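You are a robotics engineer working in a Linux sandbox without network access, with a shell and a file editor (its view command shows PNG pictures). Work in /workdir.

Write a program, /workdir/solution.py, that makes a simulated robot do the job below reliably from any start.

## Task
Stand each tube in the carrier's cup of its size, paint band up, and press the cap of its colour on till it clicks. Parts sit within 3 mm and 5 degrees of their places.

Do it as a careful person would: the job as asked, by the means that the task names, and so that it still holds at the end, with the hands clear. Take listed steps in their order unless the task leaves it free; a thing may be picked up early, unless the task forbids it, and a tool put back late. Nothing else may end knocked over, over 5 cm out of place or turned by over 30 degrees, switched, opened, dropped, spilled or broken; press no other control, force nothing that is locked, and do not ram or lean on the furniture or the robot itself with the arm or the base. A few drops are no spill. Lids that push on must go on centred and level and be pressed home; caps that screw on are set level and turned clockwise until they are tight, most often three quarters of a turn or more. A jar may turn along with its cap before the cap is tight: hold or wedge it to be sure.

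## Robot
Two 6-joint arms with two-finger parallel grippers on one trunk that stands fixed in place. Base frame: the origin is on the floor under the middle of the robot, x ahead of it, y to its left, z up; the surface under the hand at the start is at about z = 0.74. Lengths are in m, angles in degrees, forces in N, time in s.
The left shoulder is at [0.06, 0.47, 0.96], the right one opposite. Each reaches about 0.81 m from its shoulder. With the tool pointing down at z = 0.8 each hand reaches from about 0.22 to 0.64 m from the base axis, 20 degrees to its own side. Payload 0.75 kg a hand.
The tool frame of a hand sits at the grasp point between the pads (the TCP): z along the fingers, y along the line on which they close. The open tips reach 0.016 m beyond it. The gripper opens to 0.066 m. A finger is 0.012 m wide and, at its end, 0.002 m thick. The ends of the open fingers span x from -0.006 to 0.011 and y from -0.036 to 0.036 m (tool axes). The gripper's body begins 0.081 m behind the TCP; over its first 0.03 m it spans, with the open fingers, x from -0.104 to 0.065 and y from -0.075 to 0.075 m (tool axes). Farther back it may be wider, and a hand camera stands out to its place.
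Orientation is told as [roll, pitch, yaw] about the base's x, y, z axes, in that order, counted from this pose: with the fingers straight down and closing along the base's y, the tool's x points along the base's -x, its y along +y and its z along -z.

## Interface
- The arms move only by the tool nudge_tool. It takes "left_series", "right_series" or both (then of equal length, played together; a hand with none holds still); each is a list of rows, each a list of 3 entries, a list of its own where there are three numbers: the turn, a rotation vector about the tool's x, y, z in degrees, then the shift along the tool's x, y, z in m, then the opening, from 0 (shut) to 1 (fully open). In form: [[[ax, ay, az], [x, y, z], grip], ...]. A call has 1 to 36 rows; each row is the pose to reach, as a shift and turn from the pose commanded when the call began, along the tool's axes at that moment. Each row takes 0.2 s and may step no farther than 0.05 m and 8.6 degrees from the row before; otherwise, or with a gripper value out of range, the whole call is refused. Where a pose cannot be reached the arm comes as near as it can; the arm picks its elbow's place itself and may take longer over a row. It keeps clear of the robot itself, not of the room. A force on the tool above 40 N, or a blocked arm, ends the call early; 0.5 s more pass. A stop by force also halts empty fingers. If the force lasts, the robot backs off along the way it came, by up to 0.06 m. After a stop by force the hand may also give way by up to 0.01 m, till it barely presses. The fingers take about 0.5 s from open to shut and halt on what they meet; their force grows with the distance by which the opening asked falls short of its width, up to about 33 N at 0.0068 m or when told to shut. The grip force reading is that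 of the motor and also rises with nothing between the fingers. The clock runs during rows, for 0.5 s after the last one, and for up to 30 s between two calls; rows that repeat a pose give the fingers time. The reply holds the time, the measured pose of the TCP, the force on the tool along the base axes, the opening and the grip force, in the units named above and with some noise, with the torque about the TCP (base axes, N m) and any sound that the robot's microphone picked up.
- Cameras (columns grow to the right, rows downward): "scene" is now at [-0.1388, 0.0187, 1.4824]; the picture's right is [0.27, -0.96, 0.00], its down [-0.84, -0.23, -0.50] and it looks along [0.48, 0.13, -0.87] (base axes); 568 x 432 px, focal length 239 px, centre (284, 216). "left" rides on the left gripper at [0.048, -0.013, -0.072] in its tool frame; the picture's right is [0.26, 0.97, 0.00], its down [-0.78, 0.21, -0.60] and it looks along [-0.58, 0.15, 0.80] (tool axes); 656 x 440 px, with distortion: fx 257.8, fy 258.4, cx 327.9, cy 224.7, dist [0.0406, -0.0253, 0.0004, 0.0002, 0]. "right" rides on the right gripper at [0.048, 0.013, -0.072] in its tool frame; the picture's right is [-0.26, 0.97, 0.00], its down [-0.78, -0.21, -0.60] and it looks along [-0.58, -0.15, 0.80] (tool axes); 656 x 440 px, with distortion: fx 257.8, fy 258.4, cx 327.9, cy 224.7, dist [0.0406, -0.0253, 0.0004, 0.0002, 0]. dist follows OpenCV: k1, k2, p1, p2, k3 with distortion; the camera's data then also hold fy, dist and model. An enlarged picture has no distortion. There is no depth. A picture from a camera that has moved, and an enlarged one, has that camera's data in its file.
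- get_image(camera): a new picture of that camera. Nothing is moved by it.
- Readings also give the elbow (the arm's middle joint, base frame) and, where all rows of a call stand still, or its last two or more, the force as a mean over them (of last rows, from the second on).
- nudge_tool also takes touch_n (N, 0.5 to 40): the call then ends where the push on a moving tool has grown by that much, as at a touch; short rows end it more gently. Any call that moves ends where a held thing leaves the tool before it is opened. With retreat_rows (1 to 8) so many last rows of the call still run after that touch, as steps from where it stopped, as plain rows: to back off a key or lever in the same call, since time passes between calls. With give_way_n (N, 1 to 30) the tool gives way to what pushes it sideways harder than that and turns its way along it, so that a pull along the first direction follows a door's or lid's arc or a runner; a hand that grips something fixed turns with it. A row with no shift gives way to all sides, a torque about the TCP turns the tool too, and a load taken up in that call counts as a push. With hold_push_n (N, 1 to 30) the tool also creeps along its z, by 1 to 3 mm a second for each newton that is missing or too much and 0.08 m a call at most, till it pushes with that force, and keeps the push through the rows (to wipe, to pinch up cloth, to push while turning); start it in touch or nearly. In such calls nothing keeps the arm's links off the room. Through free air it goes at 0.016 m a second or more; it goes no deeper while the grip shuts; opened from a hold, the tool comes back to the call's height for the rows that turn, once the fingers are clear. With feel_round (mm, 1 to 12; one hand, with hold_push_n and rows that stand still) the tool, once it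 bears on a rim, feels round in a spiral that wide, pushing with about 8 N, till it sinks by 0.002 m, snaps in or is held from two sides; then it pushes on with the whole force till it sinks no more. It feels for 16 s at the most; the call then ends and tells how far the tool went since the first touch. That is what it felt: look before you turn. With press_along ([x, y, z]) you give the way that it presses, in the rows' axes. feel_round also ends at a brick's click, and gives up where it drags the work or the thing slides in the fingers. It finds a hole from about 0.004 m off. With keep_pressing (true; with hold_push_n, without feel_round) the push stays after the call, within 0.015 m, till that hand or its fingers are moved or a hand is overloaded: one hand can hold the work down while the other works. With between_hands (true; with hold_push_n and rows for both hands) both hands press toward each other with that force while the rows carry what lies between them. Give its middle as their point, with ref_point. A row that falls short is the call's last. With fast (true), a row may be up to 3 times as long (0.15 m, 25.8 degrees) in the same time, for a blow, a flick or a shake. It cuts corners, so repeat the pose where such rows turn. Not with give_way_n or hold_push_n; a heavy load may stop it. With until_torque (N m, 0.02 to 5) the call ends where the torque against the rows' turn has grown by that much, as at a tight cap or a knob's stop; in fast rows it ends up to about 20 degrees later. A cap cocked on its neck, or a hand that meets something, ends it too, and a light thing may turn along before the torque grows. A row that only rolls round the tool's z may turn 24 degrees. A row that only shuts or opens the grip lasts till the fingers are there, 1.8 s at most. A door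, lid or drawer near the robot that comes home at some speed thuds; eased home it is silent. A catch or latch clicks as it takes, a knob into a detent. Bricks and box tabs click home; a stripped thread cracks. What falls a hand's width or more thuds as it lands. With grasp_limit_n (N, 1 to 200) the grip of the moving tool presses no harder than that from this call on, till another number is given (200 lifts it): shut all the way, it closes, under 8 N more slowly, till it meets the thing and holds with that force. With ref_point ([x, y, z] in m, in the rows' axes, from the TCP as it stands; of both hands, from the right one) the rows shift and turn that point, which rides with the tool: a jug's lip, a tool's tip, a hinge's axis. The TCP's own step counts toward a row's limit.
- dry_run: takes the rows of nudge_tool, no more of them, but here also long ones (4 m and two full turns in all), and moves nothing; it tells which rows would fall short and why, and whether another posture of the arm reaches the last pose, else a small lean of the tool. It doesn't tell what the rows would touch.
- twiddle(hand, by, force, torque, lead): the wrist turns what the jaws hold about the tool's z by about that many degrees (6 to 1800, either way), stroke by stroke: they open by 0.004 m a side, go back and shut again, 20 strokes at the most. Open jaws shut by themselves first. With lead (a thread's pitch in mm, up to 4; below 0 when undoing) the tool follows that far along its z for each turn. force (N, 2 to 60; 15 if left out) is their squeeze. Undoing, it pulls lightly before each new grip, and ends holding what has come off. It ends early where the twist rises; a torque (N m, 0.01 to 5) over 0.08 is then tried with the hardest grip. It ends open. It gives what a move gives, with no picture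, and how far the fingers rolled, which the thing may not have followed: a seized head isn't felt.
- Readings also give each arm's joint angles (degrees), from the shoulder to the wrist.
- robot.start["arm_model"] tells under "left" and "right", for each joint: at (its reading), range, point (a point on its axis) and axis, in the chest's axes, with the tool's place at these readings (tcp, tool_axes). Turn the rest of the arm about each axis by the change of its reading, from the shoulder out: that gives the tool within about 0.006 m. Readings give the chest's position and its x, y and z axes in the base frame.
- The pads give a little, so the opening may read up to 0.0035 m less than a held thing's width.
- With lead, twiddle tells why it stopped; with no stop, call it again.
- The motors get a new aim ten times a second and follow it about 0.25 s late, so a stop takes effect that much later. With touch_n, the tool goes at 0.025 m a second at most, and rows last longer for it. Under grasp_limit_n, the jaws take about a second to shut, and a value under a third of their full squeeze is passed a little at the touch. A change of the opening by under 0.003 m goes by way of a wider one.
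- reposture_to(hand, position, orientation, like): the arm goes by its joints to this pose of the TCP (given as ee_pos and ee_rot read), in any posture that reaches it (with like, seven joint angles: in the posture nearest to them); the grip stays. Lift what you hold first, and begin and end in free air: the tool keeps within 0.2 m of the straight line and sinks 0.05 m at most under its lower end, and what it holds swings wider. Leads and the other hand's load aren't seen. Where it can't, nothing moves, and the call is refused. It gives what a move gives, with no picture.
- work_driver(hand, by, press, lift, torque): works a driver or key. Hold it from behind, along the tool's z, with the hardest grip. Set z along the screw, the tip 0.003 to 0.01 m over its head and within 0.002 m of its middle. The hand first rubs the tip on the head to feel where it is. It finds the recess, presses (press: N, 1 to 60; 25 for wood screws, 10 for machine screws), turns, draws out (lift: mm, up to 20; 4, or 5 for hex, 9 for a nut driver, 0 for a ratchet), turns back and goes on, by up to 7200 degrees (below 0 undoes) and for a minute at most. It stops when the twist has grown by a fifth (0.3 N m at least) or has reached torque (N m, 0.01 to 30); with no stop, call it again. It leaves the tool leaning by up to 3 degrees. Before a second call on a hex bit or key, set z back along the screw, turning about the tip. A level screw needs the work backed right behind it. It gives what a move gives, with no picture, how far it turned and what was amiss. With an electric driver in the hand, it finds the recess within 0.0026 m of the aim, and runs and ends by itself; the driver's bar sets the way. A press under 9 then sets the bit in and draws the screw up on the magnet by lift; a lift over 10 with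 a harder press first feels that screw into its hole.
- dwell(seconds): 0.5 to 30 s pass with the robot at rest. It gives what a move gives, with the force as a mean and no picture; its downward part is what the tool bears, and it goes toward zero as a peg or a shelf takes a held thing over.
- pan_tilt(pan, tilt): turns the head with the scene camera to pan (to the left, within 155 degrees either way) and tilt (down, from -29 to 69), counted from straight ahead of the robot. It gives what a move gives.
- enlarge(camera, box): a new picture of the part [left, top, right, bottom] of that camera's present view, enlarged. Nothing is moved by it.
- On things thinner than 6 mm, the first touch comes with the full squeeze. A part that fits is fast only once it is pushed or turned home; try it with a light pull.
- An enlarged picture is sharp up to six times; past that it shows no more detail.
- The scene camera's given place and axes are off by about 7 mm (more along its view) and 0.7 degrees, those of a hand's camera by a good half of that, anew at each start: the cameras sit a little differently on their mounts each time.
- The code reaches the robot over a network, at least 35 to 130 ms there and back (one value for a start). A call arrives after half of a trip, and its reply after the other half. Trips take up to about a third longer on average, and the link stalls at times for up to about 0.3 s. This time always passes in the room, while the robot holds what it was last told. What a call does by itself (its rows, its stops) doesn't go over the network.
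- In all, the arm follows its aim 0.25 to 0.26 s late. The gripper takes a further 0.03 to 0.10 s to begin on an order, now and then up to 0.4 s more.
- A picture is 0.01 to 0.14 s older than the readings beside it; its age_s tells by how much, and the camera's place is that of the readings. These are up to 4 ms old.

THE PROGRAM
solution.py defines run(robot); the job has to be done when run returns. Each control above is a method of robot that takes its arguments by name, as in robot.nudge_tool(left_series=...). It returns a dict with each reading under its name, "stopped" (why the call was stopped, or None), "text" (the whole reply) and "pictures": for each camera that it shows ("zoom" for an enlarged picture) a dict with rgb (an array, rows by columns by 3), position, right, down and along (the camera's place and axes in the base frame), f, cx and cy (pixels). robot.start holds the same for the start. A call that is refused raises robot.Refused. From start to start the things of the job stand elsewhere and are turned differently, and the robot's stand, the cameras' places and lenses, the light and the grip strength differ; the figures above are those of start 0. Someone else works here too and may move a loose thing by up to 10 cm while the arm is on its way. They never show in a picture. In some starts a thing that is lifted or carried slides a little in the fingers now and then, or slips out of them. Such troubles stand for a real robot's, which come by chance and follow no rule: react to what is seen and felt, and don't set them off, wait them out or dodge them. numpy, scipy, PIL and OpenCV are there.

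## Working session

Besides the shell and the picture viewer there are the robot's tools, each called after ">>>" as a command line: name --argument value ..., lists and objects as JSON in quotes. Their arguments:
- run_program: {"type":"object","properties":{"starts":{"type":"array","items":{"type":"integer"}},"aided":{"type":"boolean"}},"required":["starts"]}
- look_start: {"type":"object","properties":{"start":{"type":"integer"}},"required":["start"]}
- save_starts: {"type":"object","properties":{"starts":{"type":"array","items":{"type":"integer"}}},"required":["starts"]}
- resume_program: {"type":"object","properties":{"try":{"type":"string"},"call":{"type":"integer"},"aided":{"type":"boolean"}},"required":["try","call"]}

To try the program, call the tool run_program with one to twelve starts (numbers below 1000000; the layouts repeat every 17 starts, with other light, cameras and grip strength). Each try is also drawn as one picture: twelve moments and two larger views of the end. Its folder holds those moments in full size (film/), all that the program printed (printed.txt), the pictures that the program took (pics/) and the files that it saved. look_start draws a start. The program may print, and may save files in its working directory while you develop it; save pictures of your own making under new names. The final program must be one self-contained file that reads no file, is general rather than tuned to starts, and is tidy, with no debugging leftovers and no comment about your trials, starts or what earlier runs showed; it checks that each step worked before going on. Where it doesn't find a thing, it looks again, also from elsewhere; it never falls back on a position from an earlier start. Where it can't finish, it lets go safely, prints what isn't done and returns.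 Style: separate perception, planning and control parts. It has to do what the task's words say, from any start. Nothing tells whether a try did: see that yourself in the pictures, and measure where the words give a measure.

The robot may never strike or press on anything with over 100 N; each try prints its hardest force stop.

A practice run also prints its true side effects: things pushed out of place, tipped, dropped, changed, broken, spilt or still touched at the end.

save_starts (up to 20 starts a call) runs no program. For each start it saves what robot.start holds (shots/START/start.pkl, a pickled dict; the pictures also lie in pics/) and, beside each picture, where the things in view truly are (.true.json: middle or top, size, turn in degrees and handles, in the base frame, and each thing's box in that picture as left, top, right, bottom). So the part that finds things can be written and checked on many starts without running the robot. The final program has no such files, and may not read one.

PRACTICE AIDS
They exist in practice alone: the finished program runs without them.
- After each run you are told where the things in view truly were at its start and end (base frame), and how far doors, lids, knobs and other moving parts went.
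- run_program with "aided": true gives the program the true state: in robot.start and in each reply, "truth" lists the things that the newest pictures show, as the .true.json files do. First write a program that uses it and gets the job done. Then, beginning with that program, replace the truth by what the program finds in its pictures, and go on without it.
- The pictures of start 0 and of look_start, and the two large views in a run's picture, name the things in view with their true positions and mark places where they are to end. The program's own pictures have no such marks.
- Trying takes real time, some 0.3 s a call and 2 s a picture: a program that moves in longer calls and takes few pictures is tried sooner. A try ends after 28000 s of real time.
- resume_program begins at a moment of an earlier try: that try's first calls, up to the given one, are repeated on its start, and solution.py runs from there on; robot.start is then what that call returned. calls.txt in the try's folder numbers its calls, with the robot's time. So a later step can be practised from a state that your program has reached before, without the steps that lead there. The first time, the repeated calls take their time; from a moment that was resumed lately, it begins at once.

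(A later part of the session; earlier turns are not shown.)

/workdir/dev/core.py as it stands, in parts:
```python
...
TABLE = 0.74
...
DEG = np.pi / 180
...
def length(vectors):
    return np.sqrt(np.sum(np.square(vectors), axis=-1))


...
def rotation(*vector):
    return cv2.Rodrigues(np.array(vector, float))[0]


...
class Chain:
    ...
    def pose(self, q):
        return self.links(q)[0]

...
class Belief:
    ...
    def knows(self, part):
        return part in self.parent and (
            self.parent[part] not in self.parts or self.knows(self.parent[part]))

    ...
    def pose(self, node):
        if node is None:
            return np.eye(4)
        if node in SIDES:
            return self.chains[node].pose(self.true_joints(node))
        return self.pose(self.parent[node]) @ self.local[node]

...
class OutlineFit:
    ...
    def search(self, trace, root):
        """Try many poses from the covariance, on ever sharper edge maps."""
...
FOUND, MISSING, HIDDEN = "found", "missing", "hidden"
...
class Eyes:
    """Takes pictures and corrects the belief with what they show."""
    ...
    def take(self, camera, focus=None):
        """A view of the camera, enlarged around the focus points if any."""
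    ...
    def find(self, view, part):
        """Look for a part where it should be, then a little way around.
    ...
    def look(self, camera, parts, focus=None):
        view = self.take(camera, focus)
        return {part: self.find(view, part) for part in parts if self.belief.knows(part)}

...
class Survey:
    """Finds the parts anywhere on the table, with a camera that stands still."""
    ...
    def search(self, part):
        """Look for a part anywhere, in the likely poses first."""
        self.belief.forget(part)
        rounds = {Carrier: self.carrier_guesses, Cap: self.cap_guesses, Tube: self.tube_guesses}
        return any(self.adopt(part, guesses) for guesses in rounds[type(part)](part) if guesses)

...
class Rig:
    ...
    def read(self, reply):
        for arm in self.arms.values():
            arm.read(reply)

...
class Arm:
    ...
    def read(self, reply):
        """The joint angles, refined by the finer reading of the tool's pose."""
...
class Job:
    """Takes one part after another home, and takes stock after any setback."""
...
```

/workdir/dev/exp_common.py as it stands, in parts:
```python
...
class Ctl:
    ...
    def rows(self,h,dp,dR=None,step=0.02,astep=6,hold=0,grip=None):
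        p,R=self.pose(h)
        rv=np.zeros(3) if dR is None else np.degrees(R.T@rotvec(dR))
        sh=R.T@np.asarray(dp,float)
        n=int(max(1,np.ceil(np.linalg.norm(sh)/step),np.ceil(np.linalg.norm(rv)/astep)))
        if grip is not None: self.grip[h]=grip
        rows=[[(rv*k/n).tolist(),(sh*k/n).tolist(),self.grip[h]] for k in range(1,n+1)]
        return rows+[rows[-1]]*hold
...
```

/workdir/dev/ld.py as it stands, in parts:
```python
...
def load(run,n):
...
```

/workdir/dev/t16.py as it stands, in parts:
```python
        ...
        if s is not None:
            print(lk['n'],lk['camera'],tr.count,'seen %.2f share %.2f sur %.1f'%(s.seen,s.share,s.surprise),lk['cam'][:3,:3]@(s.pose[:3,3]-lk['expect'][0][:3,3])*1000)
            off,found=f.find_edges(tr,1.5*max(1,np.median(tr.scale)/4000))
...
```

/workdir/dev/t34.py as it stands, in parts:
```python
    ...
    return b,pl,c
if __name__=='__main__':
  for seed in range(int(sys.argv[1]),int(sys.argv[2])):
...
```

```bash
cd /workdir/dev; cat src/h_job.py; cat build.py; cat dbg.py; cat fit.sh; cat ed.py
```

```text
# --------------------------------------------------------------------------
# The job
# --------------------------------------------------------------------------

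class Job:
    """Takes one part after another home, and takes stock after any setback."""

    HEAD_POSES = ((0, 50), (14, 55), (-14, 45))
    LOOKOUTS = ((0.38, 0.12), (0.62, 0.12), (0.62, 0.4), (0.38, 0.4))
    MOST_STEPS, MOST_FAILURES = 80, 9

    def __init__(self, robot):
        self.carrier = Carrier()
        self.tubes = [Tube(colour, self.carrier) for colour in TUBE_RADII]
        self.caps = [Cap(tube) for tube in self.tubes]
        self.parts = [self.carrier, *self.tubes, *self.caps]
        self.belief = Belief({side: Chain(side, robot.start) for side in SIDES}, self.parts)
        self.rig = Rig(robot, self.belief)
        self.eyes = Eyes(self.rig, self.belief)
        self.planner = Planner(self.belief, self.carrier)
        self.skills = Skills(self.rig, self.eyes, self.planner)
        self.uncalibrated, self.order, self.failures = list(SIDES), (), Counter()

    # Taking stock

    def outlooks(self):
        """Points one camera after another at the table, and yields its name."""
        for side in SIDES:
            self.skills.park(side)
        for pan, tilt in self.HEAD_POSES:
            self.rig.move("pan_tilt", pan=pan, tilt=tilt)
            self.eyes.take("scene")
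            yield "scene"
        for side, (x, y) in itertools.product(SIDES, self.LOOKOUTS):
            if self.skills.overlook(side, np.array([x, y * self.belief.chains[side].sign, TABLE])):
                yield side

    def survey(self):
        """See or find each part that isn't in a hand, if need be from elsewhere."""
        belief = self.belief
        lost = [part for part in self.parts if belief.parent.get(part) not in SIDES
                and (belief.knows(part) or self.failures[part] < self.MOST_FAILURES)]

        def located(survey, part):
            hangs_on_lost = part in belief.parent and not belief.knows(part)
            return not hangs_on_lost and (survey.confirm(part) or survey.search(part))

        for camera in self.outlooks():
            survey = Survey(self.eyes, camera)
            lost = [part for part in lost if not located(survey, part)]
            if not lost:
                return
        self.failures.update(3 * lost)

    def calibrate(self, side):
        """Learn an arm's errors from seeing the parts in several postures."""
        layout, shoulder = self.belief.layout(), self.belief.chains[side].shoulder
        places = sorted((pose[:3, 3] for pose in layout.values()), key=lambda p: length(p - shoulder))
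        target = (np.mean(places[:4], axis=0) + layout[self.carrier][:3, 3]) / 2
        self.skills.park(OTHER[side])
        for posture in self.planner.calibration_postures(side, target):
            self.skills.travel(side, posture)
            self.eyes.look(side, self.parts)

    def note_rack(self):
        """The tubes start out on two rails, which stay in the way."""
        for tube in filter(self.belief.knows, self.tubes):
            pose = self.belief.pose(tube)
            across = unit(np.cross(pose[:3, 2], UP))
            for along in (-0.04, 0.04):
                centre = carry(pose, along * UP)
                self.belief.fixtures.append(np.r_[centre[:2], TABLE + 0.018, across, 0.04, 0.009])

    def take_stock(self):
        for side in SIDES:
            self.skills.back_off(side)
            if self.belief.held_by(side) in self.eyes.missed:
                Survey(self.eyes, side).search_hand(self.belief.held_by(side))
        self.survey()
        if not self.belief.knows(self.carrier):
            raise Setback("the carrier isn't to be found")
        while self.uncalibrated:
            self.calibrate(self.uncalibrated[0])
            self.uncalibrated.pop(0)
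        if not self.belief.fixtures:
            self.note_rack()
        self.order = self.planner.order([cap for cap in self.caps if not self.done(cap)])

    # Working

    def seated(self, part):
        return self.belief.knows(part) and self.belief.parent[part] is part.mate

    def done(self, part):
        return self.seated(part) and (isinstance(part, Tube) or part in self.skills.clicked)

    def next_part(self):
        """What is in a hand comes first, then each tube and its cap in turn.

        A part that keeps failing is left for later, and in the end given up.
        """
        for side in SIDES:
            held = self.belief.held_by(side)
            if held and self.failures[held] < 2 * self.MOST_FAILURES:
                return held
        due = [cap if self.done(cap.mate) else cap.mate for cap in self.order]
        due = [part for part in due if not self.done(part) and self.belief.knows(part)
               and self.failures[part] < self.MOST_FAILURES]
        return min(due, key=lambda part: self.failures[part] // 3, default=None)

    def fetch(self, part):
        stance = self.planner.best_picking(part, self.belief.layout())
        if stance.cost == np.inf:
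            self.skills.inspect(part)
            stance = self.planner.best_picking(part, self.belief.layout())
        self.skills.pick(part, possible(stance, "take the %s to its place" % part.name))

    def deliver(self, side, part):
        """Take a held part home, or pass it on if that is the easier way."""
        planner, skills = self.planner, self.skills
        layout, grip = self.belief.layout(), self.belief.local[part]
        direct = planner.placing(side, part, grip, layout)
        detour = planner.passing_on(part, layout)(side, grip) if direct.cost > planner.EASY else direct
        if detour.cost < direct.cost and detour.side != side:
            skills.hand_over(side, part, detour.grip)
        elif detour.cost < direct.cost:
            skills.set_down(part, detour)
        else:
            fit = skills.stand if isinstance(part, Tube) else skills.press_on
            fit(part, possible(direct, "place the %s as it is held" % part.name))

    def put_away(self, side, part):
        stance = self.planner.resting(side, part)
        self.skills.set_down(part, possible(stance, "put the %s down" % part.name))

    def advance(self, part):
        """Take a part one step nearer to its home."""
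        parent = self.belief.parent[part]
        if parent is None:
            self.fetch(part)
        elif parent not in SIDES:
            stance = self.planner.pushing(part, self.belief.layout())
            self.skills.push_home(part, possible(stance, "press on the %s" % part.name))
        elif self.failures[part] < self.MOST_FAILURES and (
                isinstance(part, Tube) or self.done(part.mate)):
            self.deliver(parent, part)
        else:
            self.put_away(parent, part)

    def work(self):
        """Go on until, after a fresh look, nothing is left that can be done."""
        unsure = True
        for _ in range(self.MOST_STEPS):
            part = None
            try:
                if unsure:
                    self.take_stock()
                part = self.next_part()
                if part is None and unsure:
                    return
                unsure = part is None
                if part:
                    self.advance(part)
            except Setback as setback:
                self.note(part, setback)
                unsure = True
                if self.failures[None] > self.MOST_FAILURES:
                    return

    def note(self, part, setback):
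        print("Setback:", setback)
        self.failures[part] += 1
        self.belief.loosen()
        for side in SIDES:
            self.planner.avoid(side)

    def finish(self):
        """Empty and clear the hands, and tell what is left undone."""
        for side in SIDES:
            try:
                self.skills.back_off(side)
                if self.belief.held_by(side):
                    self.put_away(side, self.belief.held_by(side))
                self.skills.park(side)
            except Setback as setback:
                print("The %s hand isn't clear: %s" % (side, setback))
        undone = [part.name for part in self.tubes + self.caps if not self.done(part)]
        print("Not done: " + ", ".join(undone) if undone else "All tubes stand and all caps clicked.")


def run(robot):
    job = Job(robot)
    job.work()
    job.finish()
import sys,glob,py_compile
src=''.join(open(f).read() for f in sorted(glob.glob('/workdir/dev/src/*.py')))
open('/workdir/dev/core.py','w').write(src)
if 'clean' not in sys.argv:
    d=open('/workdir/dev/dbg.py').read().replace('EXTRA',open('/workdir/dev/dbg2.py').read())
    src+="\nQUIET=('travel','park','home','steer','posture_with','sink','posture_for','bring','allow_slide','observe','holds','check_hold','shift','over_mouth','offset','mouth','done','seated','next_part','look_at_load','approach','outlooks')\n"+d
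    for f in sys.argv[1:]: src+=open(f).read()
open('/workdir/solution.py','w').write(src)
py_compile.compile('/workdir/solution.py',doraise=True)


# ======================= practice-only instrumentation =======================
import pickle, time, traceback, copy, os
np.set_printoptions(precision=2, suppress=True, linewidth=200)
OUT = None
DBG = dict(n=0, real=0, truth={}, looks=[], calls=[], job=None, pics=0)
def say(*a): print(*a, file=OUT, flush=True)
def truth_pose(part):
    t = DBG['truth'].get(part.name)
    if t is None: return None
    c = np.array(t['centre'], float)
    if isinstance(part, Carrier):
        R = rotation(0, 0, t['yaw'] * DEG)
        return pose_of(np.r_[c[:2], TABLE] + R @ (0, 0.006, 0), R)
    return pose_of(c)
def note_truth(reply):
    for t in reply.get('truth', []) or []:
        n = t['name']
        if n == 'tube carrier': n = 'carrier'
        elif n.endswith('banded tube'): n = n.split()[0] + ' tube'
        elif n == 'end cap':
            n = {26: 'yellow', 31: 'red', 36: 'blue', 41: 'green'}.get(int(round(t['size'][0] * 1000)), '?') + ' cap'
        else: continue
        old = DBG['truth'].get(n)
        job = DBG['job']
        if old and job and length(np.array(old['centre']) - t['centre']) > 0.012:
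            part = [p for p in job.parts if p.name == n]
            if part and job.belief.parent.get(part[0]) not in SIDES: say('   ## MOVED', DBG['n'], n, old['centre'], '->', t['centre'], t['yaw'], t['tilt'])
        DBG['truth'][n] = t
def err(belief, part):
    T = truth_pose(part)
    if T is None or not belief.knows(part): return ''
    return 'err %s tilt %s/%.1f' % ((belief.pose(part)[:3, 3] - T[:3, 3]) * 1000, DBG['truth'][part.name]['tilt'], lean_of(belief.pose(part)) / DEG)
def wrap(cls, name, before=None, after=None):
    f = getattr(cls, name)
    def g(self, *a, **k):
        if before: before(self, *a, **k)
        r = f(self, *a, **k)
        if after: after(self, r, *a, **k)
        return r
    setattr(cls, name, g)
def _call(self, r, name, **k):
    DBG['n'] += 1; DBG['real'] += 1
    note_truth(r)
    DBG['force'] = {s: r[s + '_contact_force'] for s in SIDES if s + '_contact_force' in r} or DBG.get('force')
    DBG['calls'].append(dict(n=DBG['n'], name=name, kw=k, r={a: b for a, b in r.items() if a not in ('pictures', 'text')}))
    if r.get('stopped'): say('   ## STOP', DBG['n'], name, r['stopped'])
    if r.get('heard'): say('   ## heard', DBG['n'], r['heard'])
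wrap(Rig, 'call', after=_call)
def _admit(self, view, camera, picture):
    view.n = DBG['n']; view.meta = {a: b for a, b in picture.items() if a != 'rgb'}
wrap(Eyes, 'admit', after=_admit)
def _sight_before(self, view, part, leeway=None):
    DBG['snap'] = pickle.dumps(self.belief.__dict__) if False else None
def overlay(eyes, view, part, s):
    if not hasattr(view, 'canvas'): view.canvas = np.ascontiguousarray(view.rgb[:, :, ::-1].astype(np.uint8))
    fit = OutlineFit(view, part, eyes.hider(view, part)); tr = fit.trace(s.pose)
    if not tr.count: return
    off, found = fit.find_edges(tr, 1.5 * max(1.0, np.median(tr.scale) / 4000))
    for p, o, f, sc in zip(tr.pixels, off, found, tr.scale):
        cv2.circle(view.canvas, tuple(int(v) for v in p * 16), 14, (0, 255, 0) if f and abs(o) < 1.7 * np.hypot(.45, .00015 * sc) else (255, 0, 255), -1, cv2.LINE_AA, 4)
    os.makedirs('ov', exist_ok=True); cv2.imwrite('ov/%03d_%s.jpg' % (view.n, view.node[1]), view.canvas, [1, 92])
    return tr.count
def _sight(self, s, view, part, leeway=None):
    DBG['last'] = (view, part, s, leeway is not None)
    if DBG.get('infind') and s is not None and not self.convincing(s):
        say('      poor', view.n, view.node[1], part.name, 'seen %.2f share %.2f surprise %.1f' % (s.seen, s.share, s.surprise))
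wrap(Eyes, 'sight', after=_sight)
def _find_before(self, view, part):
    DBG['infind'] = True
    b = self.belief
    DBG['looks'].append(dict(n=view.n, camera=view.node[1], meta=view.meta, part=part.name, joints=copy.deepcopy(b.joints), openings=dict(b.openings),
        errors=copy.deepcopy(b.errors), expect=b.expect(part, view.node), cam=b.pose(view.node), layout={p.name: T for p, T in b.layout().items()},
        parents={p.name: getattr(b.parent[p], 'name', b.parent[p]) for p in b.layout()}, truth=copy.deepcopy(DBG['truth'])))
    DBG['prev'] = b.expect(part, view.node)[0]
def _find(self, r, view, part):
    DBG['infind'] = False
    _, _, s, wide = DBG['last']; DBG['looks'][-1].update(result=r, sighting=None if s is None else tuple(s))
    if s is None: return
    cnt = overlay(self, view, part, s)
    d = (self.belief.pose(view.node)[:3, :3] @ (s.pose[:3, 3] - DBG['prev'][:3, 3])) * 1000
    say('    ', view.n, view.node[1], part.name, r + (' WIDE' if wide else ''), 'n', cnt, 'share %.2f sur %.1f' % (s.share, s.surprise), 'innov', d, err(self.belief, part))
wrap(Eyes, 'find', _find_before, _find)
def _search(self, r, part):
    say('   search', part.name, r, self.belief.pose(part)[:3, 3] * 1000 if r else '', err(self.belief, part))
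    if r: self.confirm(part)
wrap(Survey, 'search', after=_search)
def _init(self, r, robot):
    DBG.update(n=0, real=0, truth={}, looks=[], calls=[], setbacks=0)
    DBG['job'] = self; DBG['start'] = robot.start; note_truth(robot.start)
wrap(Job, '__init__', after=_init)
def arm_report(b):
    for s in SIDES:
        sd = np.sqrt(np.diag(b.covariance))
        say('  ', s, 'off', b.errors[s][0] / DEG, 'sd', sd[b.block[s]][:6] / DEG, 'flex', b.errors[s][1] / DEG)
        if s in b.mounts:
            say('      mount', to_twist(inverse(b.mounts[s]) @ b.local['camera', s]) * np.r_[[1000] * 3, [1 / DEG] * 3], 'sd', sd[b.block['camera', s]] * np.r_[[1000] * 3, [1 / DEG] * 3])
def short(x):
    return getattr(x, 'name', None) or (x if isinstance(x, (str, int, float, Exception)) else '')
for _cls in (Job, Skills):
  for _name in [n for n, f in vars(_cls).items() if callable(f) and not isinstance(f, staticmethod) and not n.startswith('_') and n not in QUIET]:
    def _b(self, *a, _name=_name, **k):
        say('%d [%.0fs cpu %.0f] %s' % (DBG['n'], time.time() - DBG['t0'], time.process_time(), _name), *[short(x) for x in a])
    wrap(_cls, _name, before=_b)
def _observed(self, r, side, parts, helpers=(), focus=None):
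    if len(parts) == 2 and self.belief.parent.get(parts[1]) == side:
        part = parts[1]; b = self.belief
        end = carry(b.pose(part), -part.half * UP) - self.mouth(part)
        sd = np.sqrt(np.diag(b.expect(part, parts[0])[1]))[:3] * 1000
        say('   => offset', end * 1000, 'sd', sd, 'lean %.1f' % (lean_of(b.pose(part)) / DEG), 'local', b.local[part][:3, 3] * 1000, 'slant %.1f' % (np.arccos(-b.local[part][2, 2]) / DEG), 'F', DBG['force'][side], 'w %.1f' % (self.arms[side].width * 1000))
wrap(Eyes, 'observe', after=lambda self, r, *a, **k: _observed(DBG['job'].skills, r, *a, **k))
def _brought(self, r, side, tool):
    now = self.belief.pose(side)
    say('      step', DBG['n'], 'miss', (now[:3, 3] - tool[:3, 3]) * 1000, 'turn', tool[:3, :3] @ to_twist(inverse(tool) @ now)[3:] / DEG, 'F', DBG['force'][side])
wrap(Skills, 'bring', after=_brought)
def _ran(self, r, start, posture):
    b = self.belief; now = b.pose(self.side); tool = self.chain.pose(posture)
    say('      runup', DBG['n'], 'miss', (now[:3, 3] - tool[:3, 3]) * 1000, 'dq', (posture - start) / DEG, 'q', posture / DEG)
wrap(Arm, 'run_up', after=_ran)
def _sunk(self, r, side, part, gap):
    end = carry(self.belief.pose(part), -part.half * UP) - self.mouth(part)
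    say('      sunk', DBG['n'], part.name, 'to %.1f' % (gap * 1000), end * 1000, 'F', DBG['force'][side])
wrap(Skills, 'sink', after=_sunk)
wrap(Job, 'calibrate', after=lambda self, r, side: arm_report(self.belief))
def node_name(n): return getattr(n, 'name', n)
def dump_state(job, *a):
    b = job.belief; os.makedirs('st', exist_ok=True)
    S = dict(start={k: (v if k != 'pictures' else {c: {a: b for a, b in p.items() if a != 'rgb'} for c, p in v.items()}) for k, v in DBG['start'].items()},
        belief={k: getattr(b, k) for k in ('joints', 'openings', 'errors', 'mounts', 'fixtures', 'covariance')},
        parent={node_name(k): node_name(v) for k, v in b.parent.items()}, local={node_name(k): v for k, v in b.local.items()},
        arms={s: {k: getattr(a, k) for k in ('q', 'aim', 'width', 'trims', 'opening')} for s, a in job.rig.arms.items()},
        order=[c.colour for c in job.order], truth=DBG['truth'], n=DBG['n'], real=DBG['real'], clicked=[p.name for p in job.skills.clicked])
    DBG['dumped'] = True
    pickle.dump(S, open('st/%04d.pkl' % DBG['real'], 'wb'))
wrap(Job, 'advance', before=dump_state); wrap(Job, 'take_stock', before=dump_state)
def _note(self, r, part, setback):
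    DBG['setbacks'] = DBG.get('setbacks', 0) + 1
    if DBG['setbacks'] > DBG.get('limit', 7): raise SystemExit('too many setbacks (practice limit)')
wrap(Job, 'note', after=_note)
EXTRA
_run = run
def run(robot):
    global OUT
    DBG['t0'] = time.time(); OUT = open('out.txt', 'w')
    try:
        _run(robot)
    except BaseException:
        say(traceback.format_exc()); raise
    finally:
        say('end', DBG['n'], 'calls', round(time.time() - DBG['t0']), 's')
        if DBG['job']: arm_report(DBG['job'].belief)
        pickle.dump(dict(looks=DBG['looks'], calls=DBG['calls']), open('log.pkl', 'wb'))
#!/bin/bash
# per-insertion summary
python3 - "$@" <<'P'
import re,sys,glob
for run in sorted(sum([glob.glob('/workdir/runs/%s*'%a) for a in sys.argv[1:]],[])):
    print(run.split('/')[-1]); line=''
    try: L=open(run+'/out.txt').read().splitlines()
    except OSError: continue
    last=''
    for l in L:
        m=re.match(r'(\d+) \[.*?\] (\w+) ?(.*)',l)
        if m and m[2]=='mate':
            if line: print(line)
            line='  %s %s:'%(m[1],m[3].strip()); k=0
        elif 'runup' in l: k+=1
        elif '=> offset' in l:
            v=[float(x) for x in re.findall(r'-?\d+\.\d*',l)]; last='(%.1f %.1f %.1f)'%tuple(v[:3]); sd=max(v[3:5])
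            if want: line+=last; want=False
        elif m and m[2]=='enter': line+=' r%d%s sd%.2f'%(k,last,sd); k=0; first=True
        elif 'sunk' in l and first: want=True; first=False; line+='>'
        elif m and m[2] in('note',): line+='\n   !! '+m[1]+' '+m[3][:110]+'\n   '
        elif m and m[2] in('hand_over','set_down','push_home','put_away','inspect'): line+=' ['+m[2]+']'
        elif '##' in l: line+=' {'+('snap' if 'snap' in l else l.strip()[3:120])+'}'
        elif l.startswith('end '): line+='\n  '+l
        elif l.startswith('0 ['): want=first=False
    print(line)
P
def sub(p,*pairs):
    p='/workdir/dev/'+p
    s=open(p).read()
    for a,b in pairs:
        assert s.count(a)==1,(p,a,s.count(a))
        s=s.replace(a,b)
    open(p,'w').write(s)
def between(p,a,b,new):
    p='/workdir/dev/'+p
    s=open(p).read(); assert s.count(a)==1,(a,s.count(a)); i=s.index(a); j=s.index(b,i) if b else len(s)
    open(p,'w').write(s[:i]+new+s[j:])
```

```bash
cd /workdir/dev; cp -r src src_v5; cat replay.py; cat ld.py; cat dbg2.py; sed -n 1,90p /workdir/runs/029_start65/out.txt | cut -c1-190
```

```text
import pickle,glob,json
from core import *
from PIL import Image
np.set_printoptions(precision=2, suppress=True, linewidth=220)
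_c=Carrier(); _t=[Tube(c,_c) for c in TUBE_RADII]; PARTS={p.name:p for p in [_c]+_t+[Cap(t) for t in _t]}
def looks(run):
    L=pickle.load(open(run+'/log.pkl','rb'))
    metas={f[:-5]:json.load(open(f)) for f in glob.glob(run+'/pics/*.json') if 'true' not in f}
    for lk in L['looks']:
        m=lk['meta']
        for f,mm in metas.items():
            if all(np.allclose(mm[k],m[k]) for k in ('position','along','f','cx','cy','age_s') if k in m and k in mm):
                lk['file']=f+'.png'; break
    return L['looks']
_v={}
def view_of(lk):
    if lk['file'] not in _v:
        if len(_v)>20: _v.clear()
        _v[lk['file']]=View(lk['camera'],dict(lk['meta'],rgb=np.array(Image.open(lk['file']).convert('RGB'))))
    return _v[lk['file']]
class Fake:
    def __init__(s,lk,start):
        s.lk=lk; s.chains={d:Chain(d,start) for d in SIDES}
    def pose(s,node): return s.lk['cam']
    def held_by(s,side): return next((n for n,p in s.lk['parents'].items() if p==side),None)
    def layout(s): return {PARTS[n]:T for n,T in s.lk['layout'].items()}
    def arm_balls(s,side):
        q=s.lk['joints'][side]; e=s.lk['errors'][side]
        return np.vstack(s.chains[side].balls(q+e[0]+e[2]+e[1]*s.chains[side].torques(q,0),s.lk['openings'][side]))
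def hider(lk,part,start):
    e=Eyes.__new__(Eyes); e.belief=Fake(lk,start); return e.hider(view_of(lk),part)
def start_of(i): return pickle.load(open(f'/workdir/shots/{i%17}/start.pkl','rb'))
"""load a state dump into a belief and planner"""
import pickle,glob
from core import *
np.set_printoptions(precision=2, suppress=True, linewidth=200)
def load(run,n):
    run='/workdir/runs/'+run
    first=pickle.load(open(sorted(glob.glob(run+'/st/*.pkl'))[0],'rb'))
    S=pickle.load(open(run+'/st/%04d.pkl'%n,'rb')); start=S['start'] or pickle.load(open('/workdir/shots/%d/start.pkl'%(int(run.split('start')[-1])%17),'rb'))
    carrier=Carrier(); tubes={c:Tube(c,carrier) for c in TUBE_RADII}; caps={c:Cap(tubes[c]) for c in TUBE_RADII}
    parts=[carrier,*tubes.values(),*caps.values()]; N={p.name:p for p in parts}
    b=Belief({s:Chain(s,start) for s in SIDES},parts)
    for k,v in S['belief'].items(): setattr(b,k,v)
    b.parent={N.get(k,k):N.get(v,v) for k,v in S['parent'].items()}
    b.local={N.get(k,k):v for k,v in S['local'].items()}
    pl=Planner(b,carrier); pl.tubes=tubes; pl.caps=caps; return b,pl,S
0 [0s cpu 1] work
0 [0s cpu 1] take_stock
0 [0s cpu 1] back_off left
0 [0s cpu 1] back_off right
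0 [0s cpu 1] survey
   search carrier True [513.6  -74.96 740.  ] err [25.77 -3.64  0.  ] tilt 0/0.0
     12 scene carrier found n 509 share 0.91 sur 0.6 innov [-1.28  0.16  1.53] err [25.61 -3.69  0.  ] tilt 0/0.0
   search yellow tube True [422.59 241.56 763.92] err [32.59 -0.44 -2.08] tilt 90/90.4
     17 scene yellow tube found n 212 share 0.81 sur 0.6 innov [ 2.    0.98 -2.71] err [33.05  0.05 -3.1 ] tilt 90/90.6
   search red tube True [421.24 112.91 767.39] err [31.24 -1.09 -2.61] tilt 90/89.9
     21 scene red tube found n 236 share 0.89 sur 0.4 innov [ 0.57  0.14 -0.8 ] err [31.52 -1.   -3.06] tilt 90/89.9
   search blue tube True [425.86 306.4  770.93] err [35.86  0.4  -2.07] tilt 90/89.1
     17 scene blue tube found n 260 share 0.90 sur 0.6 innov [ 1.54  0.86 -1.99] err [36.31  0.77 -2.76] tilt 90/89.0
   search green tube True [424.08 177.06 775.06] err [34.08 -0.94 -1.94] tilt 90/89.5
     17 scene green tube found n 284 share 0.90 sur 0.2 innov [ 0.76  0.26 -1.01] err [34.23 -0.88 -2.17] tilt 90/89.4
   search yellow cap True [ 333.44 -192.03  750.3 ] err [24.44 -1.03  0.3 ] tilt 0/0.0
     14 scene yellow cap found n 58 share 0.95 sur 0.1 innov [ 0.06 -0.05 -0.13] err [24.43 -1.04  0.29] tilt 0/0.1
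   search red cap True [ 330.71 -100.87  750.3 ] err [25.71 -0.87  0.3 ] tilt 0/0.0
     14 scene red cap found n 65 share 0.94 sur 0.1 innov [-0.02  0.03  0.05] err [25.71 -0.87  0.3 ] tilt 0/0.0
   search blue cap True [ 438.91 -300.68  750.3 ] err [22.91 -3.68  0.3 ] tilt 0/0.0
     15 scene blue cap found n 73 share 0.95 sur 0.0 innov [0.01 0.03 0.  ] err [22.92 -3.68  0.3 ] tilt 0/0.0
   search green cap True [ 519.06 -260.8   750.3 ] err [25.06 -5.8   0.3 ] tilt 0/0.0
     24 scene green cap found n 81 share 1.00 sur 0.1 innov [-0.05  0.03  0.06] err [25.05 -5.79  0.3 ] tilt 0/0.1
28 [63s cpu 15] calibrate left
      poor 33 left carrier seen 0.53 share 0.66 surprise 5.6
     33 left carrier found WIDE n 289 share 0.88 sur 2.9 innov [-36.08   2.61   1.36] err [8.75 5.26 0.05] tilt 0/0.0
      poor 33 left yellow tube seen 0.21 share 0.00 surprise 0.0
     33 left yellow tube hidden n 39 share 0.00 sur 0.0 innov [0. 0. 0.] err [34.6  0.4 -2.1] tilt 90/90.5
      poor 33 left red tube seen 0.68 share 0.26 surprise 1.9
      poor 33 left red tube seen 0.52 share 0.61 surprise 2.8
     33 left red tube missing WIDE n 103 share 0.61 sur 2.8 innov [-33.13   2.77   1.59] err [32.11 -0.9  -2.41] tilt 90/90.0
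      poor 33 left green tube seen 0.47 share 0.12 surprise 1.5
      poor 33 left green tube seen 0.34 share 0.20 surprise 3.9
     33 left green tube missing WIDE n 80 share 0.20 sur 3.9 innov [-36.01 -27.47  -3.04] err [33.13 -0.33 -2.3 ] tilt 90/89.5
     33 left red cap found n 66 share 0.97 sur 2.2 innov [-15.76  -2.97   0.35] err [24.57 -0.89  0.32] tilt 0/0.0
     38 left carrier found n 410 share 0.96 sur 1.7 innov [ 4.68 -4.7   5.08] err [22.88 10.67  0.04] tilt 0/0.0
      poor 38 left red tube seen 0.94 share 0.20 surprise 2.7
     38 left red tube found WIDE n 178 share 0.93 sur 2.2 innov [-19.9    5.99  -1.35] err [13.96  4.52 -2.85] tilt 90/90.1
     38 left yellow cap found n 57 share 0.96 sur 1.9 innov [ 7.9  -1.3   0.96] err [22.93 -0.59  0.26] tilt 0/0.1
     38 left red cap found n 66 share 1.00 sur 4.2 innov [-3.89  2.88  1.91] err [21.24  0.44  0.42] tilt 0/0.0
     38 left blue cap found n 74 share 1.00 sur 1.1 innov [0.58 0.6  0.83] err [21.48 -0.96  0.28] tilt 0/0.0
     38 left green cap found n 82 share 1.00 sur 1.4 innov [-0.49 -0.91 -0.47] err [22.64 -1.68  0.45] tilt 0/0.0
     47 left carrier found n 148 share 0.91 sur 2.9 innov [  4.59 -10.12   7.55] err [20.67  5.76  0.03] tilt 0/0.0
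      poor 47 left yellow tube seen 0.88 share 0.74 surprise 4.1
     47 left yellow tube found WIDE n 188 share 0.76 sur 0.8 innov [-7.85  2.14  0.77] err [18.17  6.24 -2.1 ] tilt 90/90.3
     47 left red tube found n 172 share 0.82 sur 1.8 innov [-0.36  2.24  2.  ] err [18.66  2.4  -1.98] tilt 90/90.3
     47 left blue tube found n 137 share 0.90 sur 2.7 innov [-5.81 -0.26  1.06] err [21.83  5.6  -1.56] tilt 90/89.2
     47 left green tube found n 239 share 0.78 sur 1.2 innov [-0.8  -0.51 -0.09] err [21.48  4.2  -2.04] tilt 90/89.5
     57 left carrier found n 382 share 0.95 sur 3.9 innov [ 0.72 -0.18 -0.  ] err [19.12  5.81  0.02] tilt 0/0.1
     57 left red tube found n 171 share 0.85 sur 2.7 innov [-1.01 -1.64 -3.23] err [15.65  3.79 -1.32] tilt 90/90.1
     57 left green tube found n 62 share 0.85 sur 3.5 innov [-3.39 -2.52 -0.  ] err [14.39  4.39 -1.33] tilt 90/89.8
     57 left blue cap found n 73 share 1.00 sur 1.5 innov [ 1.77 -0.34 -0.34] err [22.66  1.38  0.37] tilt 0/0.1
     57 left green cap found n 81 share 0.95 sur 0.6 innov [-0.18 -0.06 -0.17] err [22.78  2.62  0.4 ] tilt 0/0.1
     65 left carrier found n 331 share 0.96 sur 2.9 innov [-1.5   3.05 -1.49] err [17.88  5.62  0.18] tilt 0/0.1
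     65 left yellow tube found n 100 share 0.81 sur 2.6 innov [-2.13 -2.12 -0.44] err [11.35  4.86 -1.96] tilt 90/90.1
     65 left red tube found n 181 share 0.94 sur 3.4 innov [-0.17  1.04 -0.95] err [12.33  5.13 -1.68] tilt 90/90.0
     65 left green tube found n 196 share 0.88 sur 2.5 innov [-0.23  0.24 -1.13] err [10.65  5.61 -1.84] tilt 90/89.8
   left off [-1.75  0.57  0.27 -0.13 -0.01  0.52] sd [0.2  0.42 0.39 0.17 0.16 0.48] flex [ 0.   -0.03 -0.14 -0.3   0.07  0.  ]
      mount [-1.67  7.52  3.84  0.18  0.18  0.18] sd [0.6  0.8  0.81 0.12 0.27 0.35]
   right off [0. 0. 0. 0. 0. 0.] sd [0.86 0.64 0.64 2.47 1.72 2.79] flex [0. 0. 0. 0. 0. 0.]
      mount [0. 0. 0. 0. 0. 0.] sd [3.75 3.75 8.58 0.43 0.43 0.43]
65 [108s cpu 18] calibrate right
     73 right carrier found n 356 share 0.97 sur 3.1 innov [-19.54 -11.02  -3.02] err [15.66  5.7   0.06] tilt 0/0.1
     73 right blue cap found n 25 share 0.92 sur 2.0 innov [-0.38  1.22 -1.94] err [20.41  2.42  0.54] tilt 0/0.1
     73 right green cap found n 81 share 1.00 sur 0.7 innov [-0.14 -0.11 -0.15] err [20.2   3.92  0.51] tilt 0/0.0
     77 right carrier found n 308 share 0.78 sur 2.9 innov [ 0.81 -8.42  0.51] err [13.54  3.77  0.01] tilt 0/0.1
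     77 right yellow cap found n 51 share 0.78 sur 1.4 innov [ 0.7  -0.03 -1.45] err [14.81 -0.8   0.1 ] tilt 0/0.1
     77 right green cap found n 82 share 1.00 sur 2.0 innov [-0.53 -0.5  -0.81] err [16.56  1.63  0.49] tilt 0/0.0
     86 right carrier found n 387 share 0.83 sur 3.5 innov [-0.85  8.42  8.7 ] err [10.74  2.62  0.18] tilt 0/0.1
     86 right red tube found n 84 share 0.98 sur 1.5 innov [0.71 0.34 0.4 ] err [ 7.75  2.44 -1.51] tilt 90/89.9
     86 right blue tube found n 71 share 0.94 sur 0.3 innov [ 0.23  0.05 -0.03] err [ 5.78  4.1  -2.26] tilt 90/89.4
     86 right green tube found n 85 share 0.84 sur 0.6 innov [ 0.14  0.05 -0.15] err [ 7.03  2.56 -1.57] tilt 90/89.8
     86 right yellow cap found n 23 share 0.78 sur 1.3 innov [-0.27  0.06  0.85] err [11.98 -0.75  0.15] tilt 0/0.2
     86 right red cap found n 66 share 1.00 sur 0.8 innov [-0.04 -0.25 -0.15] err [ 9.83 -0.52 -0.1 ] tilt 0/0.0
     86 right green cap found n 82 share 0.99 sur 1.2 innov [-0.38  0.17 -0.08] err [13.7   1.12  0.5 ] tilt 0/0.1
     97 right carrier found n 416 share 0.86 sur 2.6 innov [-1.01 -0.4   1.83] err [9.58 2.42 0.16] tilt 0/0.1
     97 right red tube found n 39 share 0.65 sur 1.0 innov [0.42 0.14 0.33] err [ 7.19  2.31 -1.51] tilt 90/89.9
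      poor 97 right yellow cap seen 0.26 share 0.53 surprise 1.6
     97 right yellow cap hidden n 15 share 0.53 sur 1.6 innov [-0.34  1.43 -0.38] err [10.62 -0.56  0.16] tilt 0/0.2
     97 right blue cap found n 73 share 1.00 sur 0.8 innov [-0.54 -0.12  0.4 ] err [11.85  0.19  0.45] tilt 0/0.1
     97 right green cap found n 73 share 1.00 sur 0.7 innov [0.01 0.05 0.15] err [11.87  0.88  0.53] tilt 0/0.1
     106 right carrier found n 482 share 0.89 sur 2.1 innov [ 0.77 -1.23 -0.14] err [8.3  1.83 0.19] tilt 0/0.1
     106 right yellow tube found n 96 share 0.93 sur 2.5 innov [ 1.21  0.55 -1.97] err [ 5.59  2.45 -1.58] tilt 90/90.1
     106 right red tube found n 204 share 0.90 sur 0.3 innov [ 0.05 -0.1  -0.02] err [ 5.9   1.83 -1.44] tilt 90/89.8
     106 right blue tube found n 220 share 0.89 sur 0.9 innov [ 0.11  0.07 -0.35] err [ 5.03  3.23 -2.07] tilt 90/89.4
     106 right green tube found n 232 share 0.91 sur 0.5 innov [-0.01 -0.02 -0.02] err [ 5.46  1.66 -1.48] tilt 90/89.7
     106 right yellow cap found n 58 share 0.86 sur 3.3 innov [-0.45  0.93  0.18] err [ 6.55 -0.62  0.15] tilt 0/0.3
   left off [-0.74  0.42  0.5  -0.25 -0.07  0.35] sd [0.12 0.4  0.38 0.17 0.15 0.46] flex [ 0.   -0.04 -0.1  -0.22  0.05  0.  ]
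      mount [-1.15  7.51  3.67  0.12  0.14  0.21] sd [0.58 0.77 0.74 0.11 0.27 0.35]
   right off [-0.66  0.3  -0.8   1.46  0.07  0.47] sd [0.12 0.31 0.34 0.14 0.13 0.46] flex [ 0.   -0.   -0.06  0.28  0.04  0.  ]
```

```bash
cd /workdir/runs/029_start65; ls; ls pics | head -60; head -40 calls.txt | cut -c1-200; cat pics/$(ls pics | grep json | sed -n 5p) | head -c 900
```

```text
calls.txt
film
film.png
log.pkl
out.txt
ov
pics
printed.txt
solution.py
st
000_left.json
000_left.png
000_right.json
000_right.png
000_scene.json
000_scene.png
010_scene.json
010_scene.png
011_zoom.json
011_zoom.png
012_zoom.json
012_zoom.png
013_zoom.json
013_zoom.png
014_zoom.json
014_zoom.png
015_zoom.json
015_zoom.png
016_zoom.json
016_zoom.png
017_zoom.json
017_zoom.png
018_zoom.json
018_zoom.png
019_zoom.json
019_zoom.png
021_zoom.json
021_zoom.png
022_zoom.json
022_zoom.png
023_zoom.json
023_zoom.png
024_zoom.json
024_zoom.png
025_zoom.json
025_zoom.png
026_zoom.json
026_zoom.png
027_zoom.json
027_zoom.png
029_zoom.json
029_zoom.png
030_zoom.json
030_zoom.png
031_zoom.json
031_zoom.png
037_left.json
037_left.png
043_left.json
043_left.png
054_left.json
054_left.png
066_left.json
066_left.png
076_left.json
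076_left.png
085_right.json
085_right.png
090_right.json
090_right.png
1 1.3 s reposture_to
2 2.6 s reposture_to
3 3.8 s reposture_to
4 5.0 s reposture_to
5 6.2 s reposture_to
6 7.4 s reposture_to
7 8.6 s pan_tilt
8 9.9 s dwell
9 10.0 s get_image
10 10.1 s enlarge
11 10.2 s enlarge
12 10.4 s enlarge
13 11.9 s enlarge
14 12.1 s enlarge
15 12.8 s enlarge
16 13.6 s enlarge
17 14.2 s enlarge
18 15.3 s enlarge
19 15.8 s enlarge
20 16.4 s enlarge
21 16.8 s enlarge
22 17.4 s enlarge
23 18.4 s enlarge
24 19.1 s enlarge
25 20.5 s enlarge
26 21.4 s enlarge
27 22.4 s enlarge
28 24.1 s enlarge
29 27.1 s reposture_to
30 28.3 s reposture_to
31 29.4 s reposture_to
32 30.8 s dwell
33 30.9 s get_image
34 32.8 s reposture_to
35 33.8 s reposture_to
36 34.8 s reposture_to
37 36.2 s dwell
38 36.3 s get_image
39 37.9 s reposture_to
40 39.0 s reposture_to
{"position": [-0.1247, -0.0001, 1.4959], "right": [-0.0006, -1.0, 0.0], "down": [-0.7658, 0.0005, -0.643], "along": [0.643, -0.0004, -0.7658], "f": 672.6, "cx": 3.6, "cy": 152.9, "age_s": 0.026}
```

```bash
cd /workdir/dev; cat > t35.py <<'E'
"""replay the survey and calibration of logged runs with the current core"""
import sys,pickle,glob,json,re,time
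import core
from core import *
from PIL import Image
np.set_printoptions(precision=1, suppress=True, linewidth=220)
def pic(f): return dict(json.load(open(f[:-4]+'.json')),rgb=np.array(Image.open(f).convert('RGB')))
def truth_of(reply,T):
    for t in reply.get('truth',[]) or []:
        n=t['name']
        if n=='tube carrier': n='carrier'
        elif n.endswith('banded tube'): n=n.split()[0]+' tube'
        elif n=='end cap': n={26:'yellow',31:'red',36:'blue',41:'green'}.get(int(round(t['size'][0]*1000)),'?')+' cap'
        else: continue
        c=np.array(t['centre'],float)
        if n=='carrier': c=np.r_[c[:2],TABLE]+rotation(0,0,t['yaw']*DEG)@(0,0.006,0)
        T[n]=c
class Fake:
    class Refused(Exception): pass
def replay(run,verbose=False):
    L=pickle.load(open(run+'/log.pkl','rb')); calls=L['calls']
    sts=sorted(glob.glob(run+'/st/*.pkl')); S=pickle.load(open(sts[0],'rb')); end=int(sts[1][-8:-4])
    start=dict(S['start']); start['pictures']={c:pic(run+'/pics/000_%s.png'%c) for c in ('left','right','scene')}
    files=sorted((f for f in glob.glob(run+'/pics/*.png') if '/000_' not in f),key=lambda f:int(f.split('/')[-1].split('_')[0]))
    calls=[c for c in calls if c['n']<=end]; k=0
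    for c in calls:
        if c['name'] in('get_image','enlarge'): c['file']=files[k]; k+=1
    first=next(i for i,c in enumerate(calls) if c['name']=='get_image' and c['kw']['camera']!='scene')
    zooms=[c for c in calls[:first] if c['name']=='enlarge']
    if sum(c['name']=='pan_tilt' for c in calls)>1: return None
    r=Fake(); r.start=start; job=Job(r); T={}; truth_of(start,T)
    def picture(camera,box=None):
        if box is None: return pic(cur['file'])
        def iou(b):
            w=np.maximum(np.minimum(b[2:],box[2:])-np.maximum(b[:2],box[:2]),0).prod()
            return w/((np.subtract(b[2:],b[:2])).prod()+np.subtract(box[2:],box[:2]).prod()-w)
        return pic(max(zooms,key=lambda c:iou(np.array(c['kw']['box'])))['file'])
    job.rig.picture=picture; stats=Counter(); find=Eyes.find
    def counted(self,view,part):
        before=stats['sight']; res=find(self,view,part)
        if view.node[1]!='scene':
            stats[res]+=1; stats['wide']+=res==FOUND and stats['sight']>before+1
            if verbose and res!=HIDDEN: print('   ',cur['n'],view.node[1],part.name,res,stats['sight']-before,'seen %.2f share %.2f sur %.1f'%stats['last'],(job.belief.pose(part)[:3,3]-T[part.name])*1000)
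        return res
    sight=Eyes.sight
    def sighted(self,*a,**k):
        stats['sight']+=1; s=sight(self,*a,**k); stats['last']=(s.seen,s.share,s.surprise) if s else (0,0,0); return s
    job.eyes.find=counted.__get__(job.eyes); job.eyes.sight=sighted.__get__(job.eyes)
    for cur in calls:
        truth_of(cur['r'],T)
        if cur['name'] in('reposture_to','dwell','pan_tilt'): job.rig.read(cur['r'])
        elif cur['name']=='get_image' and cur['kw']['camera']=='scene':
            job.eyes.take('scene'); sv=Survey(job.eyes,'scene')
            lost=[p.name for p in job.parts if not sv.search(p)]
            if lost: print('lost',lost)
        elif cur['name']=='get_image':
            CAL(job,cur['kw']['camera'])
    E=np.array([(job.belief.pose(p)[:3,3]-T[p.name])*1000 for p in job.parts if job.belief.knows(p)])
    rel=E-E.mean(0)
    return stats,length(E).max(),length(rel).max(),np.sqrt((rel**2).sum(1).mean())
def CAL(job,side):
    (job.eyes.study(side) if hasattr(job.eyes,'study') else job.eyes.look(side,job.parts))
if __name__=='__main__':
    runs=sorted(sum([glob.glob('/workdir/runs/%s*'%a) for a in sys.argv[1:] if a!='-v'],[])); rows=[]
    for run in runs:
        t=time.time()
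        try: res=replay(run,'-v' in sys.argv)
        except Exception as e: print(run,'ERR',repr(e)); continue
        if res is None: continue
        s,a,b,c=res; rows.append((s['found'],s['missing'],s['wide'],a,b,c))
        print(run.split('/')[-1],'found %d missing %d wide %d  max %.1f relmax %.1f rms %.1f'%rows[-1],'%.0fs'%(time.time()-t),flush=True)
    print('mean',np.mean(rows,axis=0),'max',np.max(rows,axis=0))
E
python3 build.py; export OMP_NUM_THREADS=1 OPENBLAS_NUM_THREADS=1; (python3 t35.py 029 023 > /tmp/a0.txt &  python3 t35.py 028 025 027 > /tmp/b0.txt; wait); cat /tmp/a0.txt /tmp/b0.txt
```

```text
023_start30 found 53 missing 2 wide 0  max 9.7 relmax 4.9 rms 3.6 13s
023_start31 found 51 missing 0 wide 0  max 5.3 relmax 2.5 rms 1.8 12s
023_start32 found 46 missing 0 wide 0  max 9.6 relmax 3.1 rms 2.3 14s
023_start33 found 43 missing 0 wide 0  max 6.1 relmax 2.4 rms 1.7 13s
023_start34 found 52 missing 1 wide 2  max 5.5 relmax 2.5 rms 1.6 13s
023_start35 found 53 missing 0 wide 0  max 7.6 relmax 2.9 rms 2.2 12s
029_start61 found 43 missing 0 wide 0  max 4.3 relmax 2.4 rms 1.7 11s
029_start62 found 31 missing 0 wide 0  max 9.7 relmax 5.4 rms 3.8 12s
029_start63 found 41 missing 2 wide 2  max 8.8 relmax 3.6 rms 2.5 12s
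029_start64 found 58 missing 0 wide 0  max 7.4 relmax 3.7 rms 2.7 14s
029_start65 found 46 missing 4 wide 3  max 7.8 relmax 2.3 rms 1.6 12s
029_start66 found 47 missing 0 wide 1  max 5.1 relmax 3.3 rms 2.4 12s
029_start67 found 42 missing 0 wide 0  max 5.9 relmax 1.7 rms 1.3 13s
029_start68 found 52 missing 1 wide 0  max 8.5 relmax 4.7 rms 2.8 13s
029_start69 found 51 missing 0 wide 0  max 15.4 relmax 4.1 rms 2.8 14s
029_start70 found 38 missing 0 wide 0  max 8.0 relmax 3.6 rms 2.3 17s
029_start71 found 44 missing 1 wide 0  max 6.3 relmax 4.0 rms 2.8 13s
029_start72 found 26 missing 5 wide 5  max 21.5 relmax 14.0 rms 6.7 12s
mean [45.4  0.9  0.7  8.5  4.   2.6] max [58.   5.   5.  21.5 14.   6.7]
025_start35 found 54 missing 0 wide 1  max 7.7 relmax 3.2 rms 2.2 15s
025_start37 found 46 missing 0 wide 0  max 8.5 relmax 4.3 rms 3.1 12s
025_start38 found 27 missing 4 wide 0  max 6.5 relmax 4.6 rms 3.2 11s
025_start40 found 51 missing 0 wide 1  max 9.5 relmax 4.1 rms 2.7 12s
027_start42 found 48 missing 0 wide 0  max 7.1 relmax 2.3 rms 1.6 15s
027_start43 found 48 missing 0 wide 0  max 8.7 relmax 3.7 rms 2.7 14s
027_start44 found 42 missing 0 wide 0  max 5.9 relmax 2.3 rms 1.6 13s
027_start45 found 33 missing 0 wide 0  max 14.9 relmax 15.5 rms 6.0 12s
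027_start46 found 44 missing 1 wide 1  max 6.0 relmax 2.9 rms 2.0 15s
027_start47 found 59 missing 0 wide 0  max 3.7 relmax 2.7 rms 1.9 13s
027_start48 found 52 missing 0 wide 0  max 4.2 relmax 2.8 rms 2.0 12s
027_start49 found 47 missing 0 wide 0  max 9.5 relmax 3.4 rms 2.3 15s
027_start53 found 46 missing 1 wide 0  max 5.4 relmax 2.8 rms 1.8 14s
027_start54 found 45 missing 0 wide 0  max 6.3 relmax 3.8 rms 2.7 14s
028_start45 found 32 missing 0 wide 2  max 12.1 relmax 11.0 rms 4.7 15s
028_start50 found 45 missing 0 wide 0  max 3.6 relmax 2.5 rms 1.7 16s
028_start51 found 54 missing 1 wide 0  max 4.3 relmax 3.2 rms 2.0 13s
028_start52 found 52 missing 1 wide 5  max 5.5 relmax 2.2 rms 1.8 15s
028_start55 found 33 missing 0 wide 0  max 4.0 relmax 4.1 rms 2.9 12s
028_start56 found 49 missing 0 wide 0  max 3.1 relmax 2.9 rms 2.0 14s
028_start57 found 52 missing 3 wide 10  max 6.7 relmax 5.0 rms 3.3 16s
028_start58 found 53 missing 0 wide 0  max 7.1 relmax 3.1 rms 2.1 13s
028_start59 found 45 missing 0 wide 0  max 5.0 relmax 2.6 rms 1.8 13s
028_start60 found 47 missing 0 wide 1  max 7.4 relmax 3.2 rms 2.2 13s
mean [46.   0.5  0.9  6.8  4.1  2.5] max [59.   4.  10.  14.9 15.5  6. ]
```

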